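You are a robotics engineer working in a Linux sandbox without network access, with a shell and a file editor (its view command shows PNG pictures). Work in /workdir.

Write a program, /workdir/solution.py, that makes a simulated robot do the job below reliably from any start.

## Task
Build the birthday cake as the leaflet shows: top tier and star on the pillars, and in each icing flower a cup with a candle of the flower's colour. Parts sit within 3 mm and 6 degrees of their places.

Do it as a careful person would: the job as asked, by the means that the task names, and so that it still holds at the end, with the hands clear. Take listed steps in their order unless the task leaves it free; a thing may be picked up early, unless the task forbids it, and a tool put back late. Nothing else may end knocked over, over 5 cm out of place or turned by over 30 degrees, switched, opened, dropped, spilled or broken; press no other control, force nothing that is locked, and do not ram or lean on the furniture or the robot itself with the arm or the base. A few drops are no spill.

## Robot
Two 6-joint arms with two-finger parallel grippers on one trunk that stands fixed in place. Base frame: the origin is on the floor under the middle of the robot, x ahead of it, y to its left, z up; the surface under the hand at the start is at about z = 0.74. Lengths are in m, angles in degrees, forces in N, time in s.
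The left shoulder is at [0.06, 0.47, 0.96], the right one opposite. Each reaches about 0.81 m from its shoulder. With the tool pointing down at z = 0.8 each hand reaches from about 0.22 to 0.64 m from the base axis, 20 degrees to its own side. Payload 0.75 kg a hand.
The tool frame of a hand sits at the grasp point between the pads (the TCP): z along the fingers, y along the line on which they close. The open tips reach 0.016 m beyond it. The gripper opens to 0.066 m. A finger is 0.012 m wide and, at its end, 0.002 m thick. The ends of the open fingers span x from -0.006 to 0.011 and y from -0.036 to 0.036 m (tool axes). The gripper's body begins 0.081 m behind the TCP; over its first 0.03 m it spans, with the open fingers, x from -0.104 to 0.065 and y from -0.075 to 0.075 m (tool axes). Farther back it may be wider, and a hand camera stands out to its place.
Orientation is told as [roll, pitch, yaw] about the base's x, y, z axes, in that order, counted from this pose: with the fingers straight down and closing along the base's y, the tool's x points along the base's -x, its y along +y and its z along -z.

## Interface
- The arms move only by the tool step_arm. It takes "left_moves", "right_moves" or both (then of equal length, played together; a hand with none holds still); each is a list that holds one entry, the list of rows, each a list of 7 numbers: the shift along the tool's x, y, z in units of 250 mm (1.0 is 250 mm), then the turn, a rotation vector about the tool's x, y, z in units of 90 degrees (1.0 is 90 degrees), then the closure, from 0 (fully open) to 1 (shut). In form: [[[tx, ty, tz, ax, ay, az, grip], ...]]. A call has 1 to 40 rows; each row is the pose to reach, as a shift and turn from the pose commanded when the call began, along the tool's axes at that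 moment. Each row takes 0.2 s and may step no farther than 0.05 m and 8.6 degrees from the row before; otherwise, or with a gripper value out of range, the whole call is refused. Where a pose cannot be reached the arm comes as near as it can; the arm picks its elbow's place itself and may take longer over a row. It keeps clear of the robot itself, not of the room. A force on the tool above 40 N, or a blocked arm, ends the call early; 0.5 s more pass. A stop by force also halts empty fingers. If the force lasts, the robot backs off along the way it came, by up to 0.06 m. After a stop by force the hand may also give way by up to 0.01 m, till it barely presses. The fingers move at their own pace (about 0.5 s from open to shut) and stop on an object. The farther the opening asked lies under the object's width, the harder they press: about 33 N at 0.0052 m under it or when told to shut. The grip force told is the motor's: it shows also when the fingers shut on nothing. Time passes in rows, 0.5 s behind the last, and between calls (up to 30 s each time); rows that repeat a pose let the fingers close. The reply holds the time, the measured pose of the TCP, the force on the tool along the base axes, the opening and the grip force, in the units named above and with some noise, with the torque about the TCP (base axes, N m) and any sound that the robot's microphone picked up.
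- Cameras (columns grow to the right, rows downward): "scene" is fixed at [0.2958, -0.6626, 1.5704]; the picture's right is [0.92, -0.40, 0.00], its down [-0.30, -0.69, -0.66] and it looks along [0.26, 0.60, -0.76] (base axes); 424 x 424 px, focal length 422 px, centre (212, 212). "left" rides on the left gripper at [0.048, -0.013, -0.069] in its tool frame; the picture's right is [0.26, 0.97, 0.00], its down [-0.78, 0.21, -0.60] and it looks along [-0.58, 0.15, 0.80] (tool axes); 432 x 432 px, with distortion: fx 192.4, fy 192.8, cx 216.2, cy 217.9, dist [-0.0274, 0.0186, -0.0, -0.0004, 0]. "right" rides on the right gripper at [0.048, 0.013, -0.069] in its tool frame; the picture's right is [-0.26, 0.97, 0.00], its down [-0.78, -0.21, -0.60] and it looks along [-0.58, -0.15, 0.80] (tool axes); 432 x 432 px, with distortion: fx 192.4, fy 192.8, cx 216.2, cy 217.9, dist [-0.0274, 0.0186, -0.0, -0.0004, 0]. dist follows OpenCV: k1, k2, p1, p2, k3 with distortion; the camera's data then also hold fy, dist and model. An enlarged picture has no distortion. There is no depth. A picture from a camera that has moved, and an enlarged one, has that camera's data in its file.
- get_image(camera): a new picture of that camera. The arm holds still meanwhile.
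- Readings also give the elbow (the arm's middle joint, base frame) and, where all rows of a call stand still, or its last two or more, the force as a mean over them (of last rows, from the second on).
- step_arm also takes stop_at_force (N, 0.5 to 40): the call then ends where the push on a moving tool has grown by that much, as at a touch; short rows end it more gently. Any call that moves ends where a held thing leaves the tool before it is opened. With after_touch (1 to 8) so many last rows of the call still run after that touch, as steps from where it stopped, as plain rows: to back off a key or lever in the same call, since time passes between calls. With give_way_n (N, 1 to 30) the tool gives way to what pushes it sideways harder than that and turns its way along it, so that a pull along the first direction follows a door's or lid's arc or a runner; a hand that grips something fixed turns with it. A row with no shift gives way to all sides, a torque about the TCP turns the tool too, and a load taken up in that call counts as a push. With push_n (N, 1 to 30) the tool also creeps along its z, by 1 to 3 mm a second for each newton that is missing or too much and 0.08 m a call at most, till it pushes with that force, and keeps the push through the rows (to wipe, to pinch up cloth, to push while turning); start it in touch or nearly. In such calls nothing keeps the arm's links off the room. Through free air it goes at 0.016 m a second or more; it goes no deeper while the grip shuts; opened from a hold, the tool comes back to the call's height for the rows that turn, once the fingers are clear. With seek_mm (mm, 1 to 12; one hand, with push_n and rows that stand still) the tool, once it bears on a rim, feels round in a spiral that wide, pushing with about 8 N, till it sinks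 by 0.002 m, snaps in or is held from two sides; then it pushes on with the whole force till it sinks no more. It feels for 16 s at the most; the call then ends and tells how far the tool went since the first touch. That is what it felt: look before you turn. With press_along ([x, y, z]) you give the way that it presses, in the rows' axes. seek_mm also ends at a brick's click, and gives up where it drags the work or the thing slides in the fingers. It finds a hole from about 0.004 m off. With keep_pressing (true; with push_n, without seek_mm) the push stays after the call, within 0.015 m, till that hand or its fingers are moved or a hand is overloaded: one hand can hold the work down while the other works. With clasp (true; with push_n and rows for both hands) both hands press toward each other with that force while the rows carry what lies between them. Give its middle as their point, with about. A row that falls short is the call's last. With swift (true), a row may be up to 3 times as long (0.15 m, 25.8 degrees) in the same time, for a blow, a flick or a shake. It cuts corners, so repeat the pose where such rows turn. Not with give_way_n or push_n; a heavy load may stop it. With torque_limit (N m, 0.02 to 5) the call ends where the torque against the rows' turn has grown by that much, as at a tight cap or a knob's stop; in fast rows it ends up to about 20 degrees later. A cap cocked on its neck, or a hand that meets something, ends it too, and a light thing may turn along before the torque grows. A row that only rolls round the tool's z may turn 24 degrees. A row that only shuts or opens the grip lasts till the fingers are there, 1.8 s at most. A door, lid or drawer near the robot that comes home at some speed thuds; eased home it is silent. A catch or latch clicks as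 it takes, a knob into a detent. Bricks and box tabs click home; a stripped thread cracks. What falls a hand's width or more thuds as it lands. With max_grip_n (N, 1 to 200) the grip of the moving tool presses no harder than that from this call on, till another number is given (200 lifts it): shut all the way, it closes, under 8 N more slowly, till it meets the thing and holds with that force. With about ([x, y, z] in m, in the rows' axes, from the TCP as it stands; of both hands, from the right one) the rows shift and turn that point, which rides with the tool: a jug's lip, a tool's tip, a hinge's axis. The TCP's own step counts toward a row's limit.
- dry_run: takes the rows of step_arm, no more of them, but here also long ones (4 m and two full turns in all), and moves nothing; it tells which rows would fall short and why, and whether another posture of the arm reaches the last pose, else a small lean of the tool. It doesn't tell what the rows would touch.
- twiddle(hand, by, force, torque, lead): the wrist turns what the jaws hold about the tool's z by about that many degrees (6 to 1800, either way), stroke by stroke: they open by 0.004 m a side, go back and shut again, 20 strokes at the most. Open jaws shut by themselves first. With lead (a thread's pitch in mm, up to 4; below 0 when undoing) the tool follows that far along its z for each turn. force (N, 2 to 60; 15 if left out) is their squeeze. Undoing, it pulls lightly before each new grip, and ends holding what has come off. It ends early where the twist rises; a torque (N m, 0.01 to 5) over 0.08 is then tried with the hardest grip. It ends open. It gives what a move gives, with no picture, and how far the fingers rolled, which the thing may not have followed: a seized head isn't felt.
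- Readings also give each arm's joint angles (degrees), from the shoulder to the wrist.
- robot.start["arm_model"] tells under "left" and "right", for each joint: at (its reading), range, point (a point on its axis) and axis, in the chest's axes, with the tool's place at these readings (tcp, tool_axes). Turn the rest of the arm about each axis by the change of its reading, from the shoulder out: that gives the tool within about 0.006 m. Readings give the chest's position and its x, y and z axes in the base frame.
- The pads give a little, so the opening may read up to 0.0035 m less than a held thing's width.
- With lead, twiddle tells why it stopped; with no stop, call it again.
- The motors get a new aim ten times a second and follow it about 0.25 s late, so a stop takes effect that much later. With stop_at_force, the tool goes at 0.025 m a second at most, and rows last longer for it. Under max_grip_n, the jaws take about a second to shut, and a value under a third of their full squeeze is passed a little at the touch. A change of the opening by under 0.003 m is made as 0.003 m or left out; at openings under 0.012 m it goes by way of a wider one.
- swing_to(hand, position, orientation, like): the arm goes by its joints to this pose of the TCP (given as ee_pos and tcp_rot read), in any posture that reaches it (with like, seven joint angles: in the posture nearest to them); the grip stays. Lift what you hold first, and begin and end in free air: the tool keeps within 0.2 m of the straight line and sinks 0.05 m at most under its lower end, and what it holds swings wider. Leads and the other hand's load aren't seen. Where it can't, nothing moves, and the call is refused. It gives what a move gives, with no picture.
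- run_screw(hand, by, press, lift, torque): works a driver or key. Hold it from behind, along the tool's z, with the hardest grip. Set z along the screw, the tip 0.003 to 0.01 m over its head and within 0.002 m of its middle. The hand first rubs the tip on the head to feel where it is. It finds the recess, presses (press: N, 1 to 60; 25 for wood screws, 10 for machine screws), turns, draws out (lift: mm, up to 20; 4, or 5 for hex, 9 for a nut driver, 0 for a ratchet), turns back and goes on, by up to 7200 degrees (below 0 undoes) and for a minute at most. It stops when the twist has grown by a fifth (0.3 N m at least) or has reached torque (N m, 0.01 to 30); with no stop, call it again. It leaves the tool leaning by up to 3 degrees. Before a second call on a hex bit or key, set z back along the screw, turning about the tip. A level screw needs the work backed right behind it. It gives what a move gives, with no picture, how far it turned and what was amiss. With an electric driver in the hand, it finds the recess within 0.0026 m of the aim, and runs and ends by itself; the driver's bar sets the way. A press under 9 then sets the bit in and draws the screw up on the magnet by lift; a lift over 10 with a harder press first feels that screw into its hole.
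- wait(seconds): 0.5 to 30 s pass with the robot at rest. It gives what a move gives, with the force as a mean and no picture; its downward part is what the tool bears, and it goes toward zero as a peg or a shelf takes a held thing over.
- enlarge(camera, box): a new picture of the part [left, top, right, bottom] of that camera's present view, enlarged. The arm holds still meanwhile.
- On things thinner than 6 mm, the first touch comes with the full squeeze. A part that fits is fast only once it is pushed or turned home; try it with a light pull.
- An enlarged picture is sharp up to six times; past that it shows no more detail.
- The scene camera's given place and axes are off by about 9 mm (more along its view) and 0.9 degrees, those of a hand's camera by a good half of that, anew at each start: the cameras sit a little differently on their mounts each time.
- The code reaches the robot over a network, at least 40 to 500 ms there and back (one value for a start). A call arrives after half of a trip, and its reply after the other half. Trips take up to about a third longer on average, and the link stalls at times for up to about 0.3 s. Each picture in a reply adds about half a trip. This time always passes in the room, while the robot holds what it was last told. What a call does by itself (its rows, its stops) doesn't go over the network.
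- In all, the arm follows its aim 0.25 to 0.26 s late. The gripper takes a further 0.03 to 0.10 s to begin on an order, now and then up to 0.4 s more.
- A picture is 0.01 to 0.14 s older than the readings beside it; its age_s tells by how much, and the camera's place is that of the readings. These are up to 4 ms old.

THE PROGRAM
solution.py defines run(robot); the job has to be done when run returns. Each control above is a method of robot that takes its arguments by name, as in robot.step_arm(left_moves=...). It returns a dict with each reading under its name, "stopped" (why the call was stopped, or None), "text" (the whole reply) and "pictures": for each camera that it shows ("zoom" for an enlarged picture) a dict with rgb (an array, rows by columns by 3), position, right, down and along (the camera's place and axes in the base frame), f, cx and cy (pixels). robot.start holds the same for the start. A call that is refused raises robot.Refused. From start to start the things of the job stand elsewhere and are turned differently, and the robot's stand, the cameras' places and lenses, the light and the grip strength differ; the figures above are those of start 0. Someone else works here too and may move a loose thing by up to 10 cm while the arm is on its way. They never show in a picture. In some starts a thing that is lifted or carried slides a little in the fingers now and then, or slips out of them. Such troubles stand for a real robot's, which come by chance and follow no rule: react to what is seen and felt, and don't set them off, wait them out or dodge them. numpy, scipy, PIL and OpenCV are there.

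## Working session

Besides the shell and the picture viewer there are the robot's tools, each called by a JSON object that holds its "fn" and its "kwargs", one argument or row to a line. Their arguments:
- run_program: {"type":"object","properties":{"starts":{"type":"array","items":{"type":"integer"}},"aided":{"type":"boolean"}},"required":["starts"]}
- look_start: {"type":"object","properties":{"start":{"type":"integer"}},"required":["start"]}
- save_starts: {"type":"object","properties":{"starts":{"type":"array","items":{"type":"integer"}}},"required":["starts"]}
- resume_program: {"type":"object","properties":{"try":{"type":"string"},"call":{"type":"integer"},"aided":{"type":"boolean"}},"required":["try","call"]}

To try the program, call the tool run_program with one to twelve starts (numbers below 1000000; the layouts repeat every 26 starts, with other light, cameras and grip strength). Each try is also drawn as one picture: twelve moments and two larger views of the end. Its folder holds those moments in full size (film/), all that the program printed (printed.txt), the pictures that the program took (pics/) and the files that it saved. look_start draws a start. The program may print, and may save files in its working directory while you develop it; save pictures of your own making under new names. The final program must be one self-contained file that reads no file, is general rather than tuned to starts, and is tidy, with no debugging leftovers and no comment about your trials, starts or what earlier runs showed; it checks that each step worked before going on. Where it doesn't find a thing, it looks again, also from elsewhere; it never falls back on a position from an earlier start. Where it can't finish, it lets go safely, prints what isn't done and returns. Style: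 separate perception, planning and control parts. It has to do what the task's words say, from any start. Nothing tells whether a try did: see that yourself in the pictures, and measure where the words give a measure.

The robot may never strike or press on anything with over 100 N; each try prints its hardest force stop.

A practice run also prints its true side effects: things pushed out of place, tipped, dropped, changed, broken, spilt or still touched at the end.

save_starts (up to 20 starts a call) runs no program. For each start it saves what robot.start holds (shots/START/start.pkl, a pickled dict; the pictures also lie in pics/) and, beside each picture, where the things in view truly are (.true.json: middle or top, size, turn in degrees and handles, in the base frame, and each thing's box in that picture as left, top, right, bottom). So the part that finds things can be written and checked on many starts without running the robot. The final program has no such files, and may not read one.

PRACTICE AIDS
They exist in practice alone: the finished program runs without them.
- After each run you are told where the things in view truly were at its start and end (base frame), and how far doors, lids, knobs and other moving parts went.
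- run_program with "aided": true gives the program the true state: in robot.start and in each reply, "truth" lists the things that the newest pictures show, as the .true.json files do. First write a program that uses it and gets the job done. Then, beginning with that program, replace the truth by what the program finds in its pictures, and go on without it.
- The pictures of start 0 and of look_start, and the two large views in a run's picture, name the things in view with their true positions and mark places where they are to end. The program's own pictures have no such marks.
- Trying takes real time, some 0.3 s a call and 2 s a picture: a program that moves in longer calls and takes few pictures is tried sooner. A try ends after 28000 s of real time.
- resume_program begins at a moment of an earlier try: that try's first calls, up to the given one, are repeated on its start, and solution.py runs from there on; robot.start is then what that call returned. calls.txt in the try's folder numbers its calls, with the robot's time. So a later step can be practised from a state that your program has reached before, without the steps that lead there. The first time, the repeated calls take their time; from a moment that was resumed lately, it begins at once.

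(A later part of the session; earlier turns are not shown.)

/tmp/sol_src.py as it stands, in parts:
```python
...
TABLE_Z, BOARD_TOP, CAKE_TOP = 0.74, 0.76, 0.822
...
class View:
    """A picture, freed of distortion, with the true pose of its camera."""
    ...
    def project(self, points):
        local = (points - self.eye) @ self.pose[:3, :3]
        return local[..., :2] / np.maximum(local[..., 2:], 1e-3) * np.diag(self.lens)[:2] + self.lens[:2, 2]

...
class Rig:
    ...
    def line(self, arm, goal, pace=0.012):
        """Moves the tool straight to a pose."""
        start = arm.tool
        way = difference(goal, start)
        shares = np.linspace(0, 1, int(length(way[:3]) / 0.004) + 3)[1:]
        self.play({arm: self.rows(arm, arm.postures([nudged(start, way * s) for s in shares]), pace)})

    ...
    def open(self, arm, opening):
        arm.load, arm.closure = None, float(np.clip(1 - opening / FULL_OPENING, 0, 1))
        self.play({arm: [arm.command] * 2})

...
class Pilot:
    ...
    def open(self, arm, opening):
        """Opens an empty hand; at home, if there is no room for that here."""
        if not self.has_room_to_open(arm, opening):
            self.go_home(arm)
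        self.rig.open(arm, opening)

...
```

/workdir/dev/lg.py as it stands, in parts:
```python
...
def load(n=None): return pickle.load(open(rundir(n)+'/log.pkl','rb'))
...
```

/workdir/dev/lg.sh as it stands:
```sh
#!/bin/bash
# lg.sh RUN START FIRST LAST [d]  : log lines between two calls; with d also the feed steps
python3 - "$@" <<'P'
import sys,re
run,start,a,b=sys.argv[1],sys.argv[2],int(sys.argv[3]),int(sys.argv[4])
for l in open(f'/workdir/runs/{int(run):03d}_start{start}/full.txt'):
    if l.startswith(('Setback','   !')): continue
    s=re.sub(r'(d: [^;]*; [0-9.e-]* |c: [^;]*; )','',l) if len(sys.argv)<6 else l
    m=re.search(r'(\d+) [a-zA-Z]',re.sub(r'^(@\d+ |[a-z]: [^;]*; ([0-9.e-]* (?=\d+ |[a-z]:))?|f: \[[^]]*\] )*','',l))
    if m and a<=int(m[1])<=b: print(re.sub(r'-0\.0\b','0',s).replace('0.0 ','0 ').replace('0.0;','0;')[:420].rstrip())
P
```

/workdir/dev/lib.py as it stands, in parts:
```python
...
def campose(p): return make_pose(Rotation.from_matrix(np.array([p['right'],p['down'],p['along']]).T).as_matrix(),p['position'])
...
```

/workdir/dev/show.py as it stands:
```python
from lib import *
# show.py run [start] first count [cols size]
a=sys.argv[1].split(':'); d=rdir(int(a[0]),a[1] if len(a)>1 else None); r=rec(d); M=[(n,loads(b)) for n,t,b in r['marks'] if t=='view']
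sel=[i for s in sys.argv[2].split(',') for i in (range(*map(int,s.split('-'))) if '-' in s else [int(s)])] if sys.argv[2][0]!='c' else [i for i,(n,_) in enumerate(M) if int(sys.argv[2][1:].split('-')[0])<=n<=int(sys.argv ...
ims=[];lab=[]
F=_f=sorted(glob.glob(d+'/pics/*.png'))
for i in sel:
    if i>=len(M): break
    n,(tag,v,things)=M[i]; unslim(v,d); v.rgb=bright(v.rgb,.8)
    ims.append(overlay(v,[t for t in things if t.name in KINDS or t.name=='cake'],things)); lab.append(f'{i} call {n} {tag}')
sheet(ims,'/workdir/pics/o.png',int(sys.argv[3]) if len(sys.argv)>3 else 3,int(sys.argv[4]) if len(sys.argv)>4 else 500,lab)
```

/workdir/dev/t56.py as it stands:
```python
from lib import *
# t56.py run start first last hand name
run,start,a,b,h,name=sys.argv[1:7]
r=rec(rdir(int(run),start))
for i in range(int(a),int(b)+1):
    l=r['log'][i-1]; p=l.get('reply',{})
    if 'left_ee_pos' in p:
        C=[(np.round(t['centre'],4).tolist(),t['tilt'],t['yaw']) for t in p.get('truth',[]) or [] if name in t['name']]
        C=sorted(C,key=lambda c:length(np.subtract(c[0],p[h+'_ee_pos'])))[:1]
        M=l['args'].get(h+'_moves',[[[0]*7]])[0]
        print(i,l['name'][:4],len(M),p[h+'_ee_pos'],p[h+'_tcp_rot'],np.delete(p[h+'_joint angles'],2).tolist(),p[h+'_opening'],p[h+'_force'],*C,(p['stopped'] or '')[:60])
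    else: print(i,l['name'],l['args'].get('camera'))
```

```bash
cd /workdir/dev; python3 show.py 040:52 c1173-1198 3 450; python3 t56.py 040 52 1183 1198 right "blue striped" | cut -c1-200; python3 t56.py 040 52 778 786 right "iced" | cut -c1-200;  ./lg.sh 040 52 760 800
```

```text
1183 step 1 [0.4204, 0.0202, 1.0216] [29.7, 24.7, -81.9] [56.0, 26.9, 67.3, -9.3, 48.9, 148.2] 0.0134 [-12.4, -17.0, -5.8] ([0.421, 0.03, 1.016], 65, 120.0) 
1184 step 1 [0.4215, 0.022, 1.0195] [29.6, 24.7, -81.9] [56.0, 27.3, 66.9, -9.3, 48.8, 148.2] 0.0134 [-11.9, -18.0, -3.8] ([0.421, 0.03, 1.016], 65, 120.0) 
1185 step 1 [0.4226, 0.0231, 1.0197] [30.0, 25.0, -81.7] [56.0, 27.4, 66.9, -9.3, 48.3, 148.2] 0.0134 [3.7, 8.6, 7.5] ([0.421, 0.03, 1.016], 65, 120.0) 
1186 step 2 [0.4232, 0.0238, 1.0183] [30.6, 25.3, -81.2] [56.0, 27.3, 67.6, -9.6, 47.1, 148.2] 0.006 [5.8, 11.2, 6.2] ([0.421, 0.03, 1.016], 65, 121.0) 
1187 step 1 [0.4235, 0.0225, 1.0166] [30.4, 25.0, -81.3] [55.8, 27.3, 67.8, -9.6, 47.3, 148.1] 0.0022 [4.6, 8.0, 3.7] ([0.42, 0.027, 1.018], 69, 24.0) 
1188 step 1 [0.4234, 0.0223, 1.0162] [30.3, 25.0, -81.4] [55.8, 27.3, 67.8, -9.6, 47.3, 148.1] 0.0022 [5.1, 6.6, 2.7] ([0.419, 0.026, 1.018], 69, 24.0) 
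1189 step 1 [0.4236, 0.0221, 1.0157] [30.3, 24.9, -81.4] [55.8, 27.3, 67.9, -9.6, 47.3, 148.1] 0.0022 [-0.3, 1.1, 0.7] ([0.419, 0.026, 1.017], 69, 24.0) 
1190 swin 1 [0.4231, 0.0209, 1.0147] [29.9, 24.6, -81.6] [55.8, 27.3, 67.9, -9.6, 47.7, 148.1] 0.0022 [-2.9, -4.3, -2.6] ([0.419, 0.025, 1.016], 70, 24.0) 
1191 step 2 [0.4225, 0.0219, 1.0594] [30.1, 24.6, -81.2] [55.9, 27.2, 59.5, -8.3, 55.9, 146.0] 0.0022 [-1.2, -0.1, -8.7] ([0.419, 0.026, 1.061], 70, 24.0) 
1192 step 7 [0.3498, -0.0727, 1.0156] [-17.1, 31.9, -77.3] [40.2, 25.9, 69.1, 35.8, 87.5, 110.1] 0.0022 [17.2, 15.5, 3.4] ([0.349, -0.072, 1.007], 66, 100.0) 
1193 step 9 [0.4359, -0.11, 0.9175] [146.3, 85.9, 98.5] [22.6, 61.0, 58.6, 83.2, 108.8, 57.6] 0.0022 [-21.5, -8.4, 6.8] ([0.425, -0.102, 0.902], 5, 117.0) 
1194 step 1 [0.4345, -0.0958, 0.9039] [146.1, 85.9, 98.0] [24.0, 63.6, 56.1, 84.0, 107.4, 57.6] 0.0022 [-23.0, -10.9, 7.4] ([0.424, -0.088, 0.888], 5, 116.0) 
1195 step 1 [0.4348, -0.0944, 0.9037] [144.3, 85.8, 96.2] [24.1, 63.7, 55.7, 84.1, 107.3, 57.7] 0.0022 [-17.0, -8.3, 4.9] ([0.424, -0.087, 0.888], 5, 116.0) 
1196 step 1 [0.4349, -0.0943, 0.9037] [144.0, 85.8, 95.9] [24.1, 63.7, 55.7, 84.1, 107.2, 57.7] 0.0022 [-15.2, -8.0, 5.8] ([0.424, -0.087, 0.888], 5, 116.0) 
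1197 enlarge left
1198 enlarge right
778 step 2 [0.4615, -0.1454, 0.7691] [27.1, 1.3, 18.7] [28.9, 45.7, 81.1, 33.7, 54.4, -9.9] 0.0 [5.2, 1.6, 4.4] ([0.412, -0.029, 0.781], 0, 41.0) 
779 step 1 [0.4599, -0.1461, 0.7664] [27.1, 1.4, 18.6] [28.9, 45.8, 81.7, 34.0, 54.0, -10.2] 0.0 [6.2, 2.5, 4.6] ([0.412, -0.029, 0.781], 0, 41.0) 
780 step 1 [0.4594, -0.1465, 0.7641] [27.1, 1.4, 18.7] [28.9, 45.9, 81.9, 34.1, 53.7, -10.5] 0.0 [5.6, 2.1, 4.0] ([0.412, -0.029, 0.781], 0, 41.0) 
781 step 2 [0.4558, -0.137, 0.7653] [27.3, 1.4, 19.1] [29.9, 46.2, 81.1, 34.3, 53.8, -9.8] 0.0 [-17.3, -10.3, 4.3] ([0.412, -0.029, 0.781], 0, 41.0) 
782 step 1 [0.457, -0.1344, 0.7641] [27.1, 1.1, 18.7] [30.3, 46.5, 80.7, 34.1, 53.4, -9.1] 0.0 [-10.5, -13.1, 7.7] ([0.412, -0.028, 0.781], 0, 42.0) 
783 step 1 [0.4508, -0.1255, 0.7651] [27.3, 1.5, 19.7] [31.4, 46.7, 80.2, 34.2, 54.0, -8.7] 0.0 [-11.4, -12.7, 3.9] ([0.407, -0.019, 0.781], 0, 41.0) 
784 step 3 [0.4567, -0.1321, 0.7657] [27.5, 1.2, 19.1] [30.4, 46.6, 80.3, 34.4, 53.8, -9.3] 0.0 [16.4, 10.3, -9.9] ([0.407, -0.019, 0.781], 0, 41.0) 
785 step 3 [0.455, -0.1347, 0.795] [27.3, 1.9, 19.1] [30.2, 43.1, 80.5, 32.8, 57.3, -6.8] 0.0 [3.8, 2.0, -7.9] ([0.407, -0.019, 0.781], 0, 41.0) 
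786 step 2 [0.4709, -0.1601, 0.8743] [27.6, 1.5, 19.3] [26.7, 35.6, 77.5, 30.0, 67.7, -4.2] 0.0 [-3.8, -0.7, -8.0] ([0.407, -0.019, 0.781], 0, 41.0) 
765 in -1.88 0 -0.1 -1.9 / 0.6 -0.4 0.2;
769 measure [0.94/246] 0.3 -0.5 -0.7 / -0.4 -0.2 1.1; [0.90/86] 0.2 -0.1 -0.1 / 0 0 0;
769 sits 0.1 -0.4 -0.6; 0.42 0
@769 769 PUSH right -3.4 9.4 0;
@789 789 TRANSFER left cup 692.6 293.0 744.4; LAY 497.8 304.7 766.1; 2.40 3
793 confirm [0.76/63] 0.9 -1.6 -0.7 / 0.1 0 0;
```

View /workdir/pics/o.png

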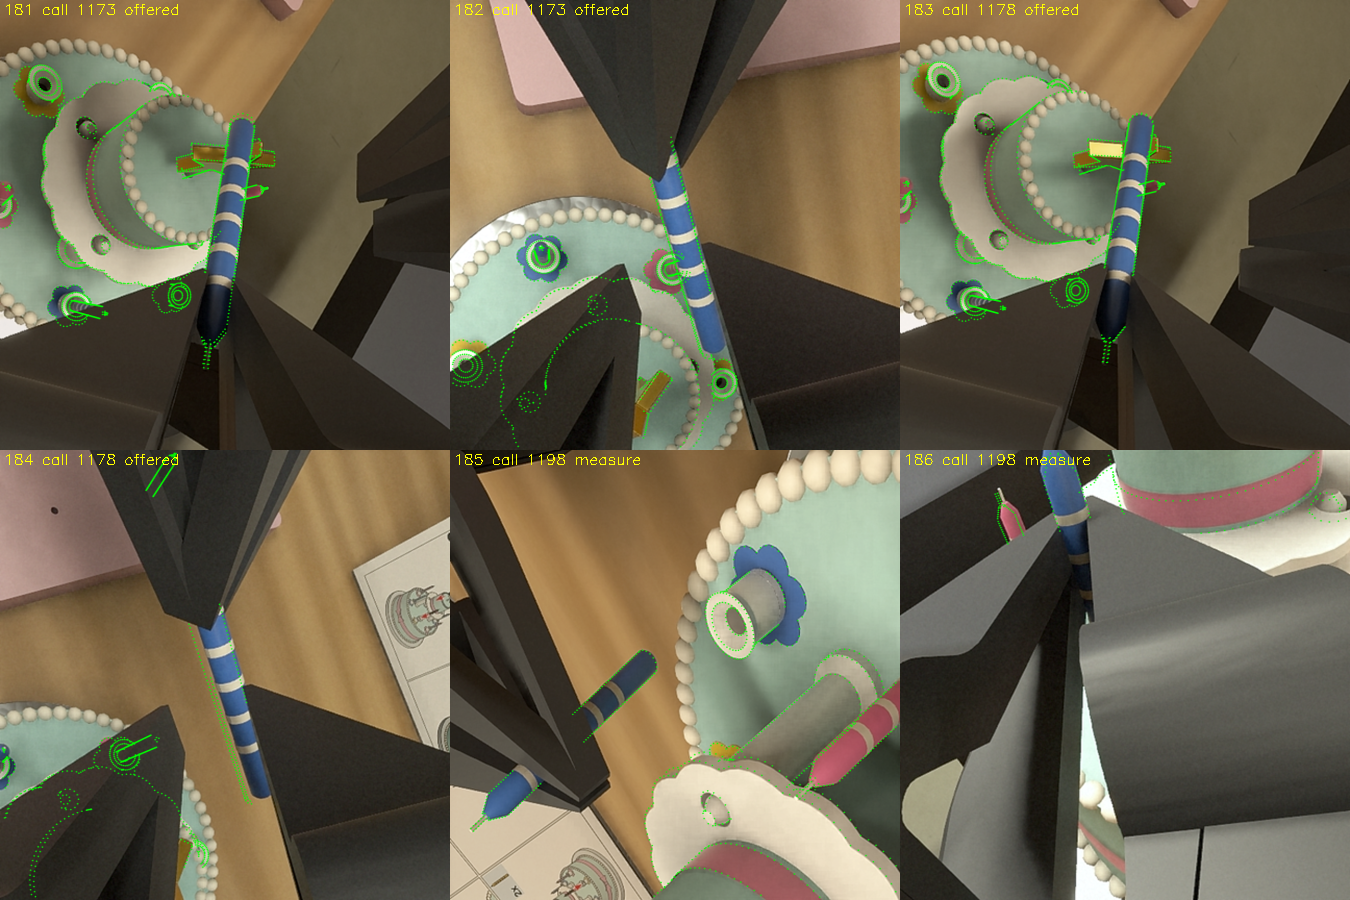

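```bash
cd /workdir/dev; python3 t56.py 040 52 1203 1214 right "blue striped" | cut -c1-200; echo; ./lg.sh 040 87 1290 1350; python3 t56.py 040 87 1335 1346 right "striped" | cut -c1-200;  python3 t56.py 040 87 1335 1346 left "striped" | cut -c1-200; python3 show.py 040:52 c1213-1225 3 450
```

```text
1203 step 13 [0.2326, 0.0066, 1.0107] [0.2, 8.8, 15.5] [67.3, 36.9, 44.6, 7.2, 103.7, 53.2] 0.0022 [-10.0, -23.9, -8.2] ([0.235, 0.015, 1.008], 90, 106.0) 
1204 step 6 [0.2577, 0.0326, 0.7891] [0.0, 8.6, 14.3] [66.0, 53.5, 56.7, 7.0, 75.2, 49.6] 0.0022 [1.6, 6.7, 4.1] ([0.26, 0.04, 0.786], 90, 105.0) 
1205 step 1 [0.2583, 0.0312, 0.7809] [0.0, 8.9, 14.3] [65.8, 54.3, 57.0, 7.2, 74.5, 49.2] 0.0022 [0.3, 1.2, 5.0] ([0.26, 0.039, 0.778], 89, 106.0) 
1206 step 1 [0.2598, 0.0319, 0.7744] [0.4, 8.5, 14.2] [65.7, 54.6, 57.6, 7.2, 73.0, 49.1] 0.0022 [2.0, 6.3, 5.2] ([0.261, 0.04, 0.772], 90, 105.0) 
1207 step 2 [0.2595, 0.0314, 0.7647] [-0.3, 8.8, 13.7] [65.8, 56.1, 56.7, 7.1, 73.1, 49.6] 0.0022 [-10.6, -25.1, 3.1] ([0.261, 0.039, 0.762], 89, 105.0) 
1208 step 1 [0.2592, 0.032, 0.7612] [-0.4, 8.9, 13.7] [65.8, 56.6, 56.2, 7.1, 73.1, 49.7] 0.0022 [-9.8, -23.0, 3.7] ([0.261, 0.04, 0.758], 89, 106.0) 
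1209 step 1 [0.2592, 0.0316, 0.7589] [-0.6, 9.0, 13.6] [65.8, 56.9, 56.1, 7.1, 73.1, 49.7] 0.0022 [-11.6, -22.9, 3.8] ([0.261, 0.039, 0.756], 89, 106.0) 
1210 step 1 [0.2597, 0.0315, 0.7578] [-0.6, 9.0, 13.6] [65.8, 57.1, 56.0, 7.1, 73.1, 49.7] 0.0022 [-11.2, -22.6, 4.6] ([0.261, 0.039, 0.755], 89, 106.0) 
1211 step 2 [0.2598, 0.0318, 0.7577] [-0.5, 9.0, 13.6] [65.8, 57.1, 56.0, 7.1, 73.0, 49.7] 0.0142 [6.1, 13.8, -1.4] ([0.271, 0.021, 0.003], 90, 128.0) 
1212 step 5 [0.2595, 0.0313, 0.7897] [-0.6, 9.1, 13.8] [65.8, 54.0, 55.7, 7.0, 76.6, 50.0] 0.0142 [-1.8, -5.0, -8.3] ([0.271, 0.021, 0.003], 90, 128.0) 
1213 enlarge right
1214 step 6 [0.1803, -0.0811, 0.9852] [-0.6, 9.1, 14.2] [69.3, 14.1, 86.2, 7.1, 85.4, 54.2] 0.0142 [6.7, 16.4, 1.7] ([0.271, 0.021, 0.003], 90, 128.0) 

1291 gripped candle 1.0 0.4 -2.5 / 0.4 0.8 -0.5; 0.0045
@1294 1294 TRANSFER right candle 506.5 -10.5 1000.4; HAND 326.0 -51.9 1003.8; 1.34 1
1302 offered [0.87/236] -4.5 1.1 -3.0 / 0.6 2.5 0.2; 0.5 0.9 0.1;
1302 meet -1.5 -0.7 -2.2 / 0.3 2.8 0.6; 1.59
1310 gripped candle 0.4 -0.8 0.2 / 0.3 0.3 -0.2; 0.0045
@1313 1313 TRANSFER left candle 328.2 -54.2 1031.4; HAND 501.8 -6.9 971.4; 1.18 1
1320 offered [0.89/284] 0.7 -2.8 -1.7 / -1.1 -0.2 0; 0.4 -0.1 -0.4;
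1320 meet 1.8 -1.0 3.0 / -1.2 -0.1 0.3; 1.21
1328 gripped candle 1.5 0.4 0 / -0.3 -0.2 -0.3; 0.0045
@1331 1331 TRANSFER right candle 507.3 -10.6 999.9; LAY 268.6 48.4 746.0; 0.72 1
1342 laid 0.6 0.7 0.5 / -0.4 0.4 0.4;
1345 confirm [0.26/158] 0.9 -1.4 0.4 / 0.2 0.6 0.9;
1345 SETBACK a candle is no longer where it was
1335 step 15 [0.2928, 0.0417, 0.7919] [-0.5, -16.0, 164.4] [60.1, 57.3, 49.7, 16.0, 77.1, -108.5] 0.0045 [-12.1, -21.9, 3.4] ([0.29, 0.042, 0.779], 92, 76.0) 
1336 step 1 [0.294, 0.0434, 0.7867] [-0.9, -15.8, 164.7] [60.1, 58.0, 49.4, 15.9, 76.2, -108.8] 0.0045 [-1.2, -4.7, 4.1] ([0.292, 0.044, 0.774], 91, 76.0) 
1337 step 2 [0.2915, 0.0411, 0.776] [-0.4, -16.2, 165.0] [60.1, 58.8, 50.0, 16.2, 75.7, -109.5] 0.0045 [4.3, 6.3, 3.4] ([0.289, 0.042, 0.764], 92, 77.0) 
1338 step 2 [0.291, 0.0406, 0.7673] [0.2, -16.4, 164.9] [60.1, 60.0, 49.3, 16.2, 75.7, -109.6] 0.0045 [-14.0, -22.8, 3.8] ([0.289, 0.041, 0.755], 92, 77.0) 
1339 step 1 [0.2913, 0.0405, 0.763] [0.4, -16.4, 164.8] [60.1, 60.8, 48.7, 16.2, 75.8, -109.6] 0.0045 [-13.3, -22.4, 3.2] ([0.289, 0.041, 0.75], 92, 77.0) 
1340 step 1 [0.2927, 0.0419, 0.7606] [0.3, -16.4, 164.9] [60.0, 61.4, 47.9, 16.2, 75.8, -109.6] 0.0045 [-15.5, -23.5, 3.2] ([0.29, 0.042, 0.748], 92, 77.0) 
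1341 step 1 [0.2929, 0.0421, 0.7606] [0.2, -16.4, 164.9] [60.0, 61.4, 47.8, 16.2, 75.8, -109.6] 0.0045 [1.2, 2.8, 2.6] ([0.29, 0.043, 0.748], 92, 77.0) 
1342 step 1 [0.2928, 0.042, 0.7603] [0.2, -16.4, 164.9] [60.0, 61.4, 47.9, 16.2, 75.8, -109.6] 0.0045 [6.0, 10.6, 1.4] ([0.29, 0.043, 0.748], 92, 77.0) 
1343 step 2 [0.2927, 0.042, 0.7602] [0.2, -16.4, 164.9] [60.0, 61.4, 47.9, 16.2, 75.8, -109.6] 0.0146 [-2.2, -2.9, 0.9] ([0.63, 0.185, 0.773], 0, -90.0) 
1344 step 5 [0.2924, 0.0422, 0.7939] [0.3, -16.3, 164.8] [60.1, 58.3, 47.5, 16.0, 79.2, -108.6] 0.0146 [-1.1, -2.5, -7.3] ([0.63, 0.185, 0.773], 0, -90.0) 
1345 enlarge right
1346 step 11 [0.3257, -0.2502, 1.1112] [0.8, -9.3, 89.0] [35.0, -5.6, 87.1, 8.0, 93.5, -53.3] 0.0146 [10.0, 8.7, 6.3] ([0.63, 0.185, 0.773], 0, -90.0) 
1335 step 1 [0.3755, 0.4153, 1.1375] [0.0, -14.6, -9.9] [9.8, -15.5, 92.8, 0.0, 88.1, -0.1] 0.0146 [7.7, -1.9, 2.2] ([0.63, 0.185, 0.773], 0, -90.0) 
1336 step 1 [0.3754, 0.4153, 1.1375] [0.0, -14.6, -9.9] [9.8, -15.5, 92.8, 0.0, 88.1, -0.1] 0.0146 [6.7, -1.4, 1.0] ([0.63, 0.185, 0.773], 0, -90.0) 
1337 step 1 [0.3752, 0.4156, 1.1376] [0.1, -14.6, -9.9] [9.8, -15.6, 92.8, 0.0, 88.1, -0.1] 0.0146 [6.2, -1.3, 2.0] ([0.63, 0.185, 0.773], 0, -90.0) 
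1338 step 1 [0.3751, 0.4156, 1.1377] [0.1, -14.6, -9.9] [9.8, -15.6, 92.8, -0.1, 88.1, -0.1] 0.0146 [7.0, -0.9, 2.1] ([0.63, 0.185, 0.773], 0, -90.0) 
1339 step 1 [0.375, 0.4157, 1.1377] [0.1, -14.7, -9.8] [9.8, -15.6, 92.9, -0.1, 88.1, -0.1] 0.0146 [6.0, -1.4, 1.4] ([0.63, 0.185, 0.773], 0, -90.0) 
1340 step 1 [0.3749, 0.4157, 1.1378] [0.1, -14.7, -9.8] [9.8, -15.6, 92.9, -0.1, 88.1, -0.1] 0.0146 [5.9, -1.7, 2.1] ([0.63, 0.185, 0.773], 0, -90.0) 
1341 step 1 [0.3749, 0.4158, 1.1378] [0.1, -14.7, -9.8] [9.8, -15.6, 92.9, -0.1, 88.1, -0.1] 0.0146 [5.9, -0.6, 1.4] ([0.63, 0.185, 0.773], 0, -90.0) 
1342 step 1 [0.3748, 0.4158, 1.1379] [0.1, -14.7, -9.8] [9.8, -15.6, 92.9, -0.1, 88.1, -0.1] 0.0146 [5.6, -1.7, 1.9] ([0.63, 0.185, 0.773], 0, -90.0) 
1343 step 1 [0.3747, 0.4159, 1.138] [0.1, -14.7, -9.8] [9.8, -15.7, 92.9, -0.1, 88.2, -0.1] 0.0146 [4.4, -1.3, 1.2] ([0.63, 0.185, 0.773], 0, -90.0) 
1344 step 1 [0.3748, 0.4157, 1.1382] [0.1, -14.7, -9.8] [9.8, -15.7, 92.9, -0.1, 88.2, 0.0] 0.0146 [3.9, -0.1, 0.7] ([0.63, 0.185, 0.773], 0, -90.0) 
1345 enlarge right
1346 step 1 [0.3745, 0.4158, 1.1385] [0.1, -14.7, -9.8] [9.8, -15.8, 92.9, -0.1, 88.2, 0.0] 0.0146 [4.6, -0.5, 0.8] ([0.63, 0.185, 0.773], 0, -90.0) 
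```

View /workdir/pics/o.png

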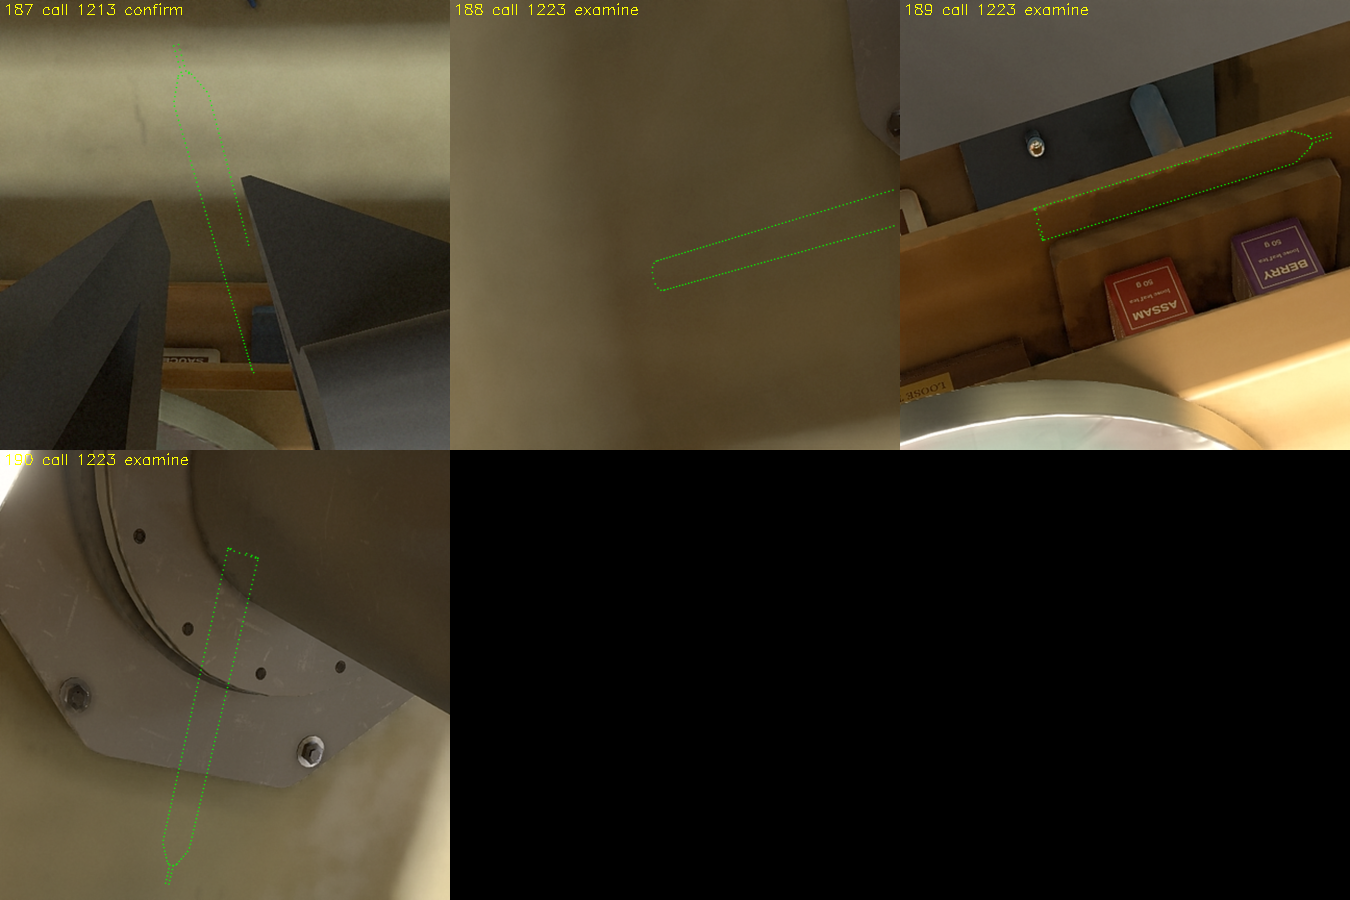

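```bash
cd /workdir/dev; cat > t71.py <<'E'
from lib import *
ims=[]
for s in range(26):
    st=pickle.load(open(f'/workdir/shots/{s}/start.pkl','rb')); p=st['pictures']['scene']; v=View(p,campose(p))
    xs,ys=np.meshgrid(np.linspace(.9,0.05,213),np.linspace(.75,-.6,338),indexing='ij')
    P=np.dstack([xs,ys,np.full_like(xs,TABLE_Z)]); u=v.project(P).astype(np.float32)
    im=cv2.remap(p['rgb'],u[...,0],u[...,1],cv2.INTER_LINEAR)
    for x in (.2,.3,.4): cv2.line(im,(0,int((.9-x)/.004)),(337,int((.9-x)/.004)),(0,255,255),1)
    cv2.putText(im,str(s),(3,15),0,.5,(255,255,0)); ims.append(im)
ims+=[ims[0]*0]*2
cv2.imwrite('/workdir/pics/o.png',np.vstack([np.hstack(ims[i:i+4]) for i in range(0,28,4)])[...,::-1])
E
python3 t71.py
```

```text
(no output)
```

View /workdir/pics/o.png

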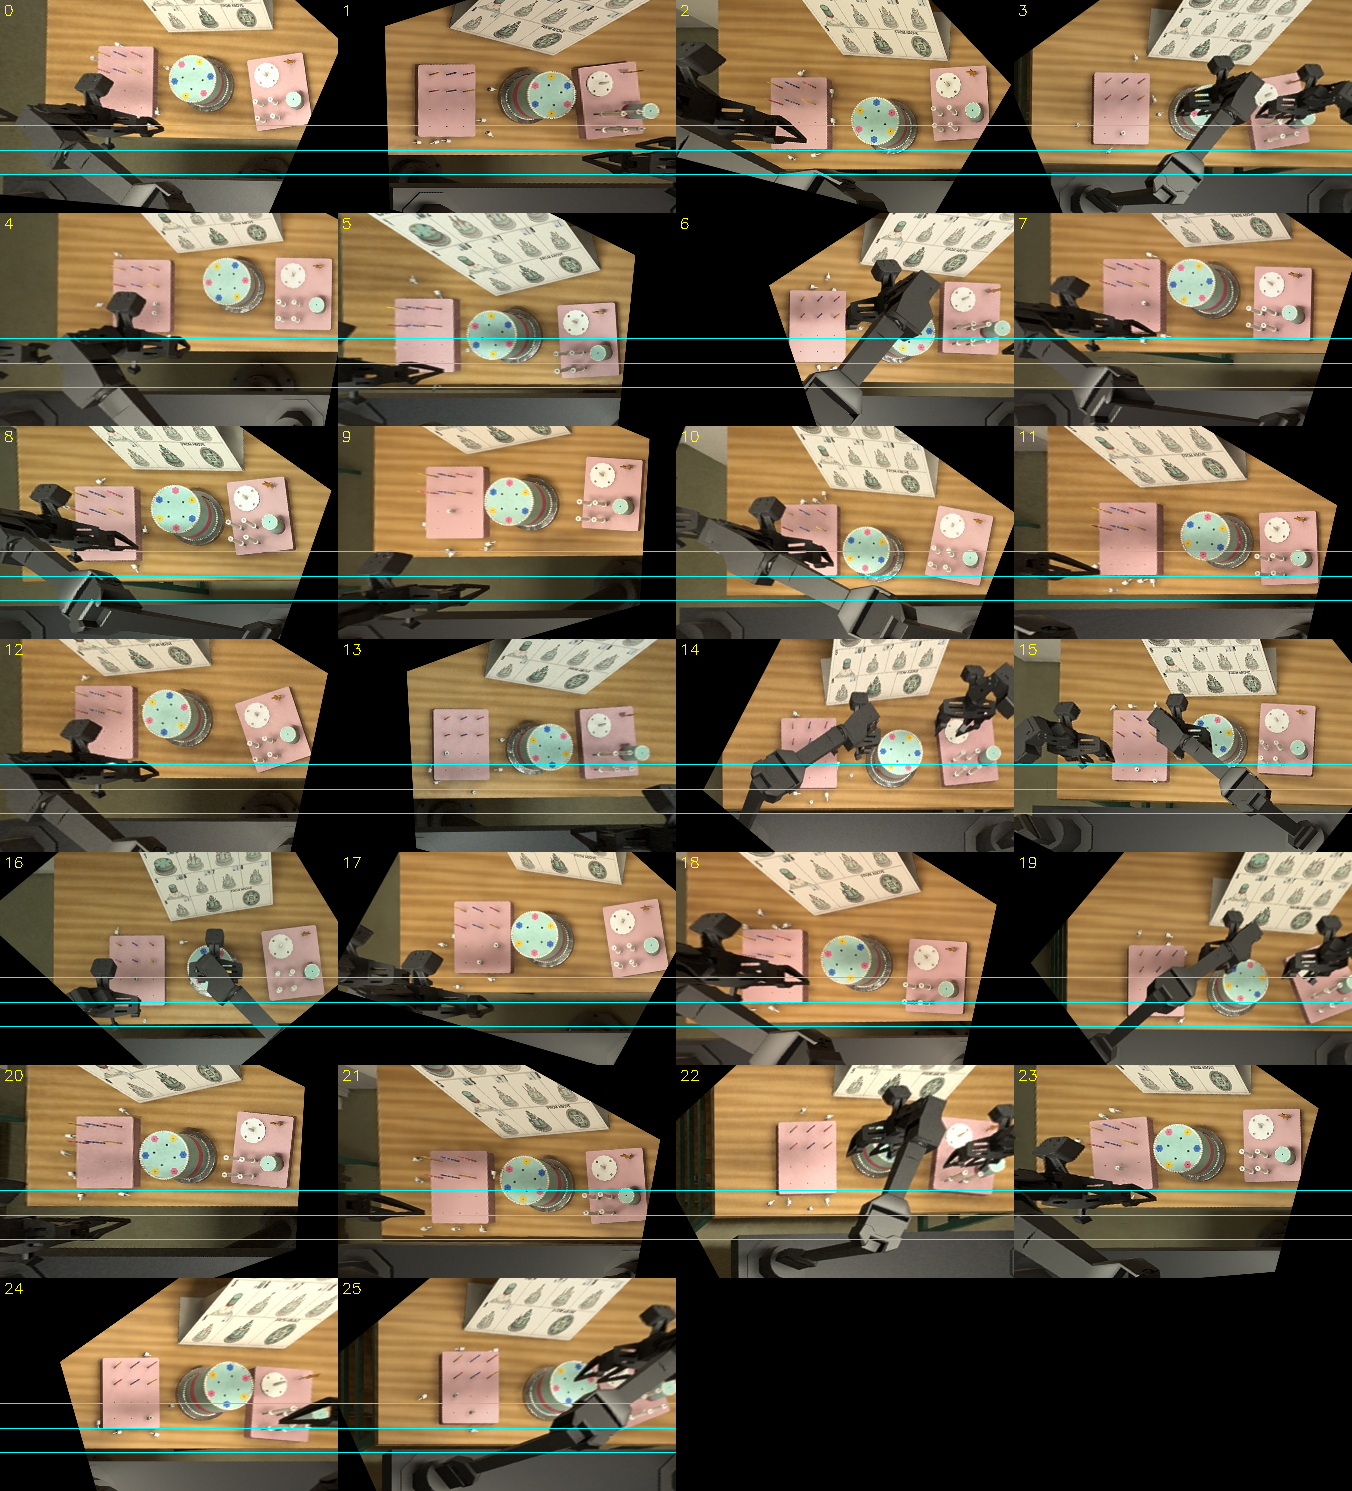

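```bash
cd /workdir/dev; cat ../src/c_*.py; cat sim.py
```

```text
# ======================================================================================
# Perception: pictures, and fitting models to their edges
# ======================================================================================

class View:
    """A picture, freed of distortion, with the true pose of its camera."""

    def __init__(self, picture, pose, station=None, occluders=()):
        self.pose, self.station, self.occluders = pose, station, list(occluders)
        self.lens = np.array([[picture["f"], 0, picture["cx"] - 0.5],
                              [0, picture.get("fy", picture["f"]), picture["cy"] - 0.5], [0, 0, 1]])
        self.focal, self.rgb = picture["f"], np.ascontiguousarray(picture["rgb"])
        if picture.get("dist") is not None:
            self.rgb = cv2.undistort(self.rgb, self.lens, np.asarray(picture["dist"], float))
        self.size = np.array(self.rgb.shape[1::-1])
        self.smooth = cv2.GaussianBlur(self.rgb.astype(np.float32), (0, 0), 0.9)

    @property
    def eye(self):
        return self.pose[:3, 3]

    def project(self, points):
        local = (points - self.eye) @ self.pose[:3, :3]
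        return local[..., :2] / np.maximum(local[..., 2:], 1e-3) * np.diag(self.lens)[:2] + self.lens[:2, 2]

    def slopes(self, points):
        """Change of the pixel of each point with its position (2 x 3 for each)."""
        local = (points - self.eye) @ self.pose[:3, :3]
        right, down, along = self.pose[:3, :3].T
        depth = np.maximum(local[:, 2:], 1e-3)
        rows = [right - along * local[:, :1] / depth, down - along * local[:, 1:2] / depth]
        return np.stack(rows, 1) * self.focal / depth[:, None]

    def scale(self, point):
        """Pixels to the metre at a point."""
        return self.focal / max((point - self.eye) @ self.pose[:3, 2], 1e-2)

    def contains(self, pixels, margin=2):
        return ((pixels >= margin) & (pixels <= self.size - 1 - margin)).all(-1)

    def lookup(self, image, pixels):
        """Values of an image at pixels (rows x columns x 2); zero outside."""
        pixels = np.clip(pixels, -9, 9999).astype(np.float32)
        return cv2.remap(image, pixels[..., 0], pixels[..., 1], cv2.INTER_LINEAR)

    def covered_by(self, things):
        """Mask of the pixels within the outlines of things."""
        mask = np.zeros(self.rgb.shape[:2], np.uint8)
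        for thing in things:
            points = apply(thing.pose, thing.shape.corners)
            points = points[(points - self.eye) @ self.pose[:3, 2] > 5 * MM]
            if len(points) > 2:
                cv2.fillConvexPoly(mask, cv2.convexHull(self.project(points).astype(np.int32)), 1)
        return cv2.dilate(mask, np.ones((7, 7), np.uint8)) > 0

    def edge_field(self):
        """Thin edges of the picture, each as its strength times (cos, sin) of twice its normal."""
        light = self.smooth.mean(2, keepdims=True) + 12
        gx, gy = (contrast(cv2.Sobel(self.smooth, cv2.CV_32F, dx, 1 - dx, scale=1 / 8), light)
                  for dx in (1, 0))
        doubled = np.dstack([(gx * gx - gy * gy).sum(2), 2 * (gx * gy).sum(2)])
        steepness, normal = np.sqrt(length(doubled)), bearing(doubled) / 2
        step = np.dstack([np.cos(normal), np.sin(normal)])
        grid = np.dstack(np.meshgrid(*map(np.arange, self.size)))
        ahead, behind = (self.lookup(steepness, grid + s * step) for s in (1, -1))
        crest = (steepness >= ahead) & (steepness > behind)
        return (unit(doubled) * (crest * edge_strength(steepness))[..., None]).astype(np.float32)


def contrast(change, light):
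    """A change of colour relative to the light there; hue counts more than brightness."""
    grey = change.mean(-1, keepdims=True)
    return (2.5 * change - 1.9 * grey) / light


def edge_strength(steepness):
    return steepness ** 2 / (steepness ** 2 + 0.03 ** 2)


RAY_STEPS = np.r_[np.geomspace(0.7, 18, 26), np.arange(20, 160, 2.2)] * MM


def visible_edges(thing, view, scenery):
    """Edge points of a thing that a view should show, with their pixels and normals there."""
    points, along = thing.shape.edges(apply(inverse(thing.pose), view.eye))
    points, along = apply(thing.pose, points), along @ thing.pose[:3, :3].T
    pixels = view.project(points)
    keep = view.contains(pixels) & (points[:, 2] > TABLE_Z - 2 * MM)
    points, along, pixels = points[keep], along[keep], pixels[keep]
    steps = np.minimum(RAY_STEPS, 0.8 * length(view.eye - points)[:, None])
    rays = points[:, None] + unit(view.eye - points)[:, None] * steps[..., None]
    keep = clearance([thing], rays, 0.0).min(1) > -0.15 * MM
    others = [t for t in [*scenery, *view.occluders] if t is not thing]
    keep[keep] = clearance(others, rays[keep], 0.0).min(1) > -0.6 * MM
    points, along, pixels = points[keep], along[keep], pixels[keep]
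    slopes = view.slopes(points)
    direction = (slopes @ along[..., None])[..., 0]
    weights = np.clip(length(direction) * length(view.eye - points) / view.focal, 0, 1)
    normals = unit(direction)[:, ::-1] * [1, -1]
    return points, pixels, normals, slopes, weights


def edges_across(view, pixels, normals, reach):
    """Offsets and strengths of the picture's edges along the normal through each pixel."""
    offsets = np.arange(-reach - 2, reach + 3)
    line = pixels[:, None] + normals[:, None] * offsets[:, None]
    side = 1.2 * (normals[:, ::-1] * [1, -1])[:, None]
    colours = sum(view.lookup(view.smooth, line + s * side) for s in (-1, 0, 1)) / 3
    light = cv2.blur(colours.mean(2), (5, 1), borderType=cv2.BORDER_REPLICATE)[:, 1:-1] + 12
    change = length(contrast(colours[:, 2:] - colours[:, :-2], 2.0))
    before, here, after = change[:, :-2], change[:, 1:-1], change[:, 2:]
    crest = (here >= before) & (here > after) & view.contains(line[:, 2:-2], 4)
    fine = (after - before) / np.maximum(2 * (2 * here - before - after), 1e-6)
    return offsets[2:-2] + fine * crest, crest * edge_strength(here / light[:, 1:-1])


class Guess:
    """A thing whose pose is to be fitted, and how far it may plausibly lie from that pose."""

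    def __init__(self, thing, position, angle, axes=np.eye(3), pivot=None):
        self.thing, self.expected = thing, thing.pose.copy()
        self.pivot = thing.shape.centre if pivot is None else apply(inverse(thing.pose), pivot)
        spread = np.r_[np.broadcast_to(position, 3) * MM, np.broadcast_to(angle, 3) * DEG]
        frame = np.kron(np.eye(2), axes)
        self.stiffness = frame @ np.diag(spread ** -2.0) @ frame.T
        self.score, self.seen, self.information = 0.0, 0, np.zeros((6, 6))

    def departure(self):
        at = shift(self.pivot)
        return difference(self.thing.pose @ at, self.expected @ at)

    def doubt(self, point):
        """How far the fit leaves a point of the thing undetermined sideways."""
        lever = np.c_[np.eye(3), -np.cross(np.eye(3), self.thing.pose[:3, :3] @ (point - self.pivot))][:2]
        return np.sqrt(np.linalg.eigvalsh(lever @ np.linalg.inv(self.information + self.stiffness) @ lever.T).max())


def refine(guesses, views, scenery, tolerance=1.2 * MM, drift=0.05 * DEG):
    """Moves the guessed things until their edges lie on the edges of the pictures.

    The camera of each station may turn by about the drift (one for all, or one each); the poses
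    that the cameras settle at are returned. A guess then holds the share of its visible edge
    points that were met (score), their number (seen) and what they tell.
    """
    stations = list({view.station: None for view in views})
    first, size = 6 * len(guesses), 6 * len(guesses) + 3 * len(stations)
    given, turned = [view.pose for view in views], np.zeros((len(stations), 3))
    for width in tolerance * np.array([1.0, 0.6, 0.35, 0.15, 0.0]):
        blocks = []
        for (g, guess), view in itertools.product(enumerate(guesses), views):
            points, pixels, normals, slopes, weights = visible_edges(guess.thing, view, scenery)
            if len(points) < 5:
                continue
            scale = view.scale(points.mean(0))
            finest = max(0.7, 0.15 * MM * scale)
            spread = max(width * scale, finest)
            offsets, strengths = edges_across(view, pixels, normals, int(2.5 * spread) + 2)
            push = (normals[:, None] @ slopes)[:, 0]
            rows = np.zeros((len(points), size))
            pivot = apply(guess.thing.pose, guess.pivot)
            rows[:, 6 * g:6 * g + 6] = np.c_[push, np.cross(points - pivot, push)]
            s = first + 3 * stations.index(view.station)
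            rows[:, s:s + 3] = -np.cross(points - view.eye, push)
            blocks.append((g, rows, offsets, strengths, weights, spread, finest))
        prior = np.diag(np.r_[np.zeros(first), np.repeat(np.broadcast_to(drift, len(stations)), 3) ** -2])
        for g, guess in enumerate(guesses):
            prior[6 * g:6 * g + 6, 6 * g:6 * g + 6] = guess.stiffness
        away = np.concatenate([guess.departure() for guess in guesses] + [turned.ravel()])
        step = np.zeros(size)
        for _ in range(5):
            system, wanted, tally = np.zeros((size, size)), np.zeros(size), np.zeros((len(guesses), 2))
            for g, rows, offsets, strengths, weights, spread, finest in blocks:
                misses = offsets - (rows @ step)[:, None]
                pulls = strengths * np.exp(-0.5 * (misses / spread) ** 2)
                total = pulls.sum(1) + 1e-9
                trust = weights * total / (total + 0.15) / (2 * finest) ** 2
                system += rows.T @ (rows * trust[:, None])
                wanted += rows.T @ (trust * (pulls * offsets).sum(1) / total)
                met = (strengths * (np.abs(misses) < 1.6 * finest)).max(1)
                tally[g] += weights @ np.minimum(met / 0.35, 1), weights.sum()
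            step = np.linalg.solve(system + prior, wanted - prior @ away)
        turned += step[first:].reshape(-1, 3)
        for g, guess in enumerate(guesses):
            own = slice(6 * g, 6 * g + 6)
            guess.thing.pose = nudged(guess.thing.pose, step[own], apply(guess.thing.pose, guess.pivot))
            guess.score, guess.seen = tally[g, 0] / (tally[g, 1] + 5), tally[g, 1]
            guess.information = system[own, own]
        for view, pose in zip(views, given):
            view.pose = nudged(pose, np.r_[0, 0, 0, turned[stations.index(view.station)]])
    settled = [view.pose for view in views]
    for view, pose in zip(views, given):
        view.pose = pose
    return settled


def overlays(shape, poses, offsets, view, scenery, blur):
    """How many edge points overlay a picture's edges, for each pose shifted by each offset, and how many show."""
    width = max(1.0, blur * view.scale(apply(poses[0], shape.centre)))
    field = cv2.GaussianBlur(view.edge_field(), (0, 0), width) * width * 2.5
    votes, shown = np.zeros((len(poses), len(offsets))), np.zeros((len(poses), 1))
    for index, pose in enumerate(poses):
        _, pixels, normals, slopes, weights = visible_edges(Thing("", shape, pose), view, scenery)
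        some = slice(None, None, 1 + len(pixels) // 130)
        if len(pixels):
            found = view.lookup(field, pixels[some, None] + np.swapaxes(slopes[some] @ offsets.T, 1, 2))
            angle = 2 * bearing(normals[some])[:, None]
            overlay = np.minimum(found[..., 0] * np.cos(angle) + found[..., 1] * np.sin(angle), 0.8)
            votes[index], shown[index] = weights[some] @ overlay * some.step, weights.sum()
    return votes, shown


def best_matches(shape, poses, offsets, views, scenery, blur, count=3):
    """The poses, each shifted by one of the offsets, whose edges best overlay the pictures."""
    votes, shown = map(sum, zip(*(overlays(shape, poses, offsets, view, scenery, blur) for view in views)))
    shares = votes / (shown + 5)
    return [shift(offsets[shares[index].argmax()]) @ poses[index] for index in np.argsort(-shares.max(1))[:count]]
from lib import *
import multiprocessing,traceback
def sim(k):
    job=world(k); W=job.world; arms=job.rig.arms; out=f'{k} ({W.cake.pose[0,3]:.2f},{W.cake.pose[1,3]:.2f}): '; t=time.process_time(); n=0
    def push(m): W.move_cake(shift(m.way)@W.cake.pose); return f' <{m.arm.hand[0]}{bearing(m.way)/DEG:.0f},{length(m.way)*100:.0f}>'
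    try:
        for step in W.steps:
            out+=' '+step[0].name[:3]+':'
            while (P:=[p for p in step if not p.part]):
                n+=1; assert n<50
                t1=time.process_time(); m=easiest(arms,W,lambda p:p.next_move(P)); dt=time.process_time()-t1
                if isinstance(m,Push): out+=push(m)
                elif m.sequel:
                    T=m.sequel; a=T.arm; a.load,a.grip,a.hold=m.part,T.grip,inverse(T.grasp); W.loose.remove(m.part); q0=a.q; m.part.pose=m.goal; a.q=a.postures(m.goal@T.grasp)
                    o=easiest(arms,W,lambda p:p.onward(a,P)); a.load=None; a.q=q0
                    out+=f' H{m.arm.hand[0]}({m.cost:.1f}>{o.cost:.1f})'; m.part.pose=o.goal; o.place.part=m.part
                elif m.place: out+=f' {m.arm.hand[0]}{m.cost:.1f}'+('e' if m.grip is not m.part.kind.grips[0] else ''); m.part.pose=m.goal; m.place.part=m.part; W.loose.remove(m.part)
                else: out+=f' {"T" if m.goal[2,3]<.755 else "B"}{(m.part.kind.grips+m.part.kind.other_grips).index(m.grip)}({m.cost:.1f})'; m.part.pose=m.goal; m.part.was_laid=True
                if dt>6: out+=f'[{dt:.0f}s]'
        while length(W.cake.pose[:3,3]-W.cake_home)>.02:
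            n+=1; assert n<70
            out+=push(easiest(arms,W,lambda p:p.push(W.cake_home,.09)))
    except Exception: out+=' FAIL '+traceback.format_exc()[-300:]; open(f'/tmp/fail{k}.pkl','wb').write(dumps(job))
    print(out,f'| {n} moves {time.process_time()-t:.0f}s',flush=True)
if __name__=='__main__':
    with multiprocessing.Pool(2) as p: p.map(sim,[int(a) for a in sys.argv[1:]] or worlds(),1)
```

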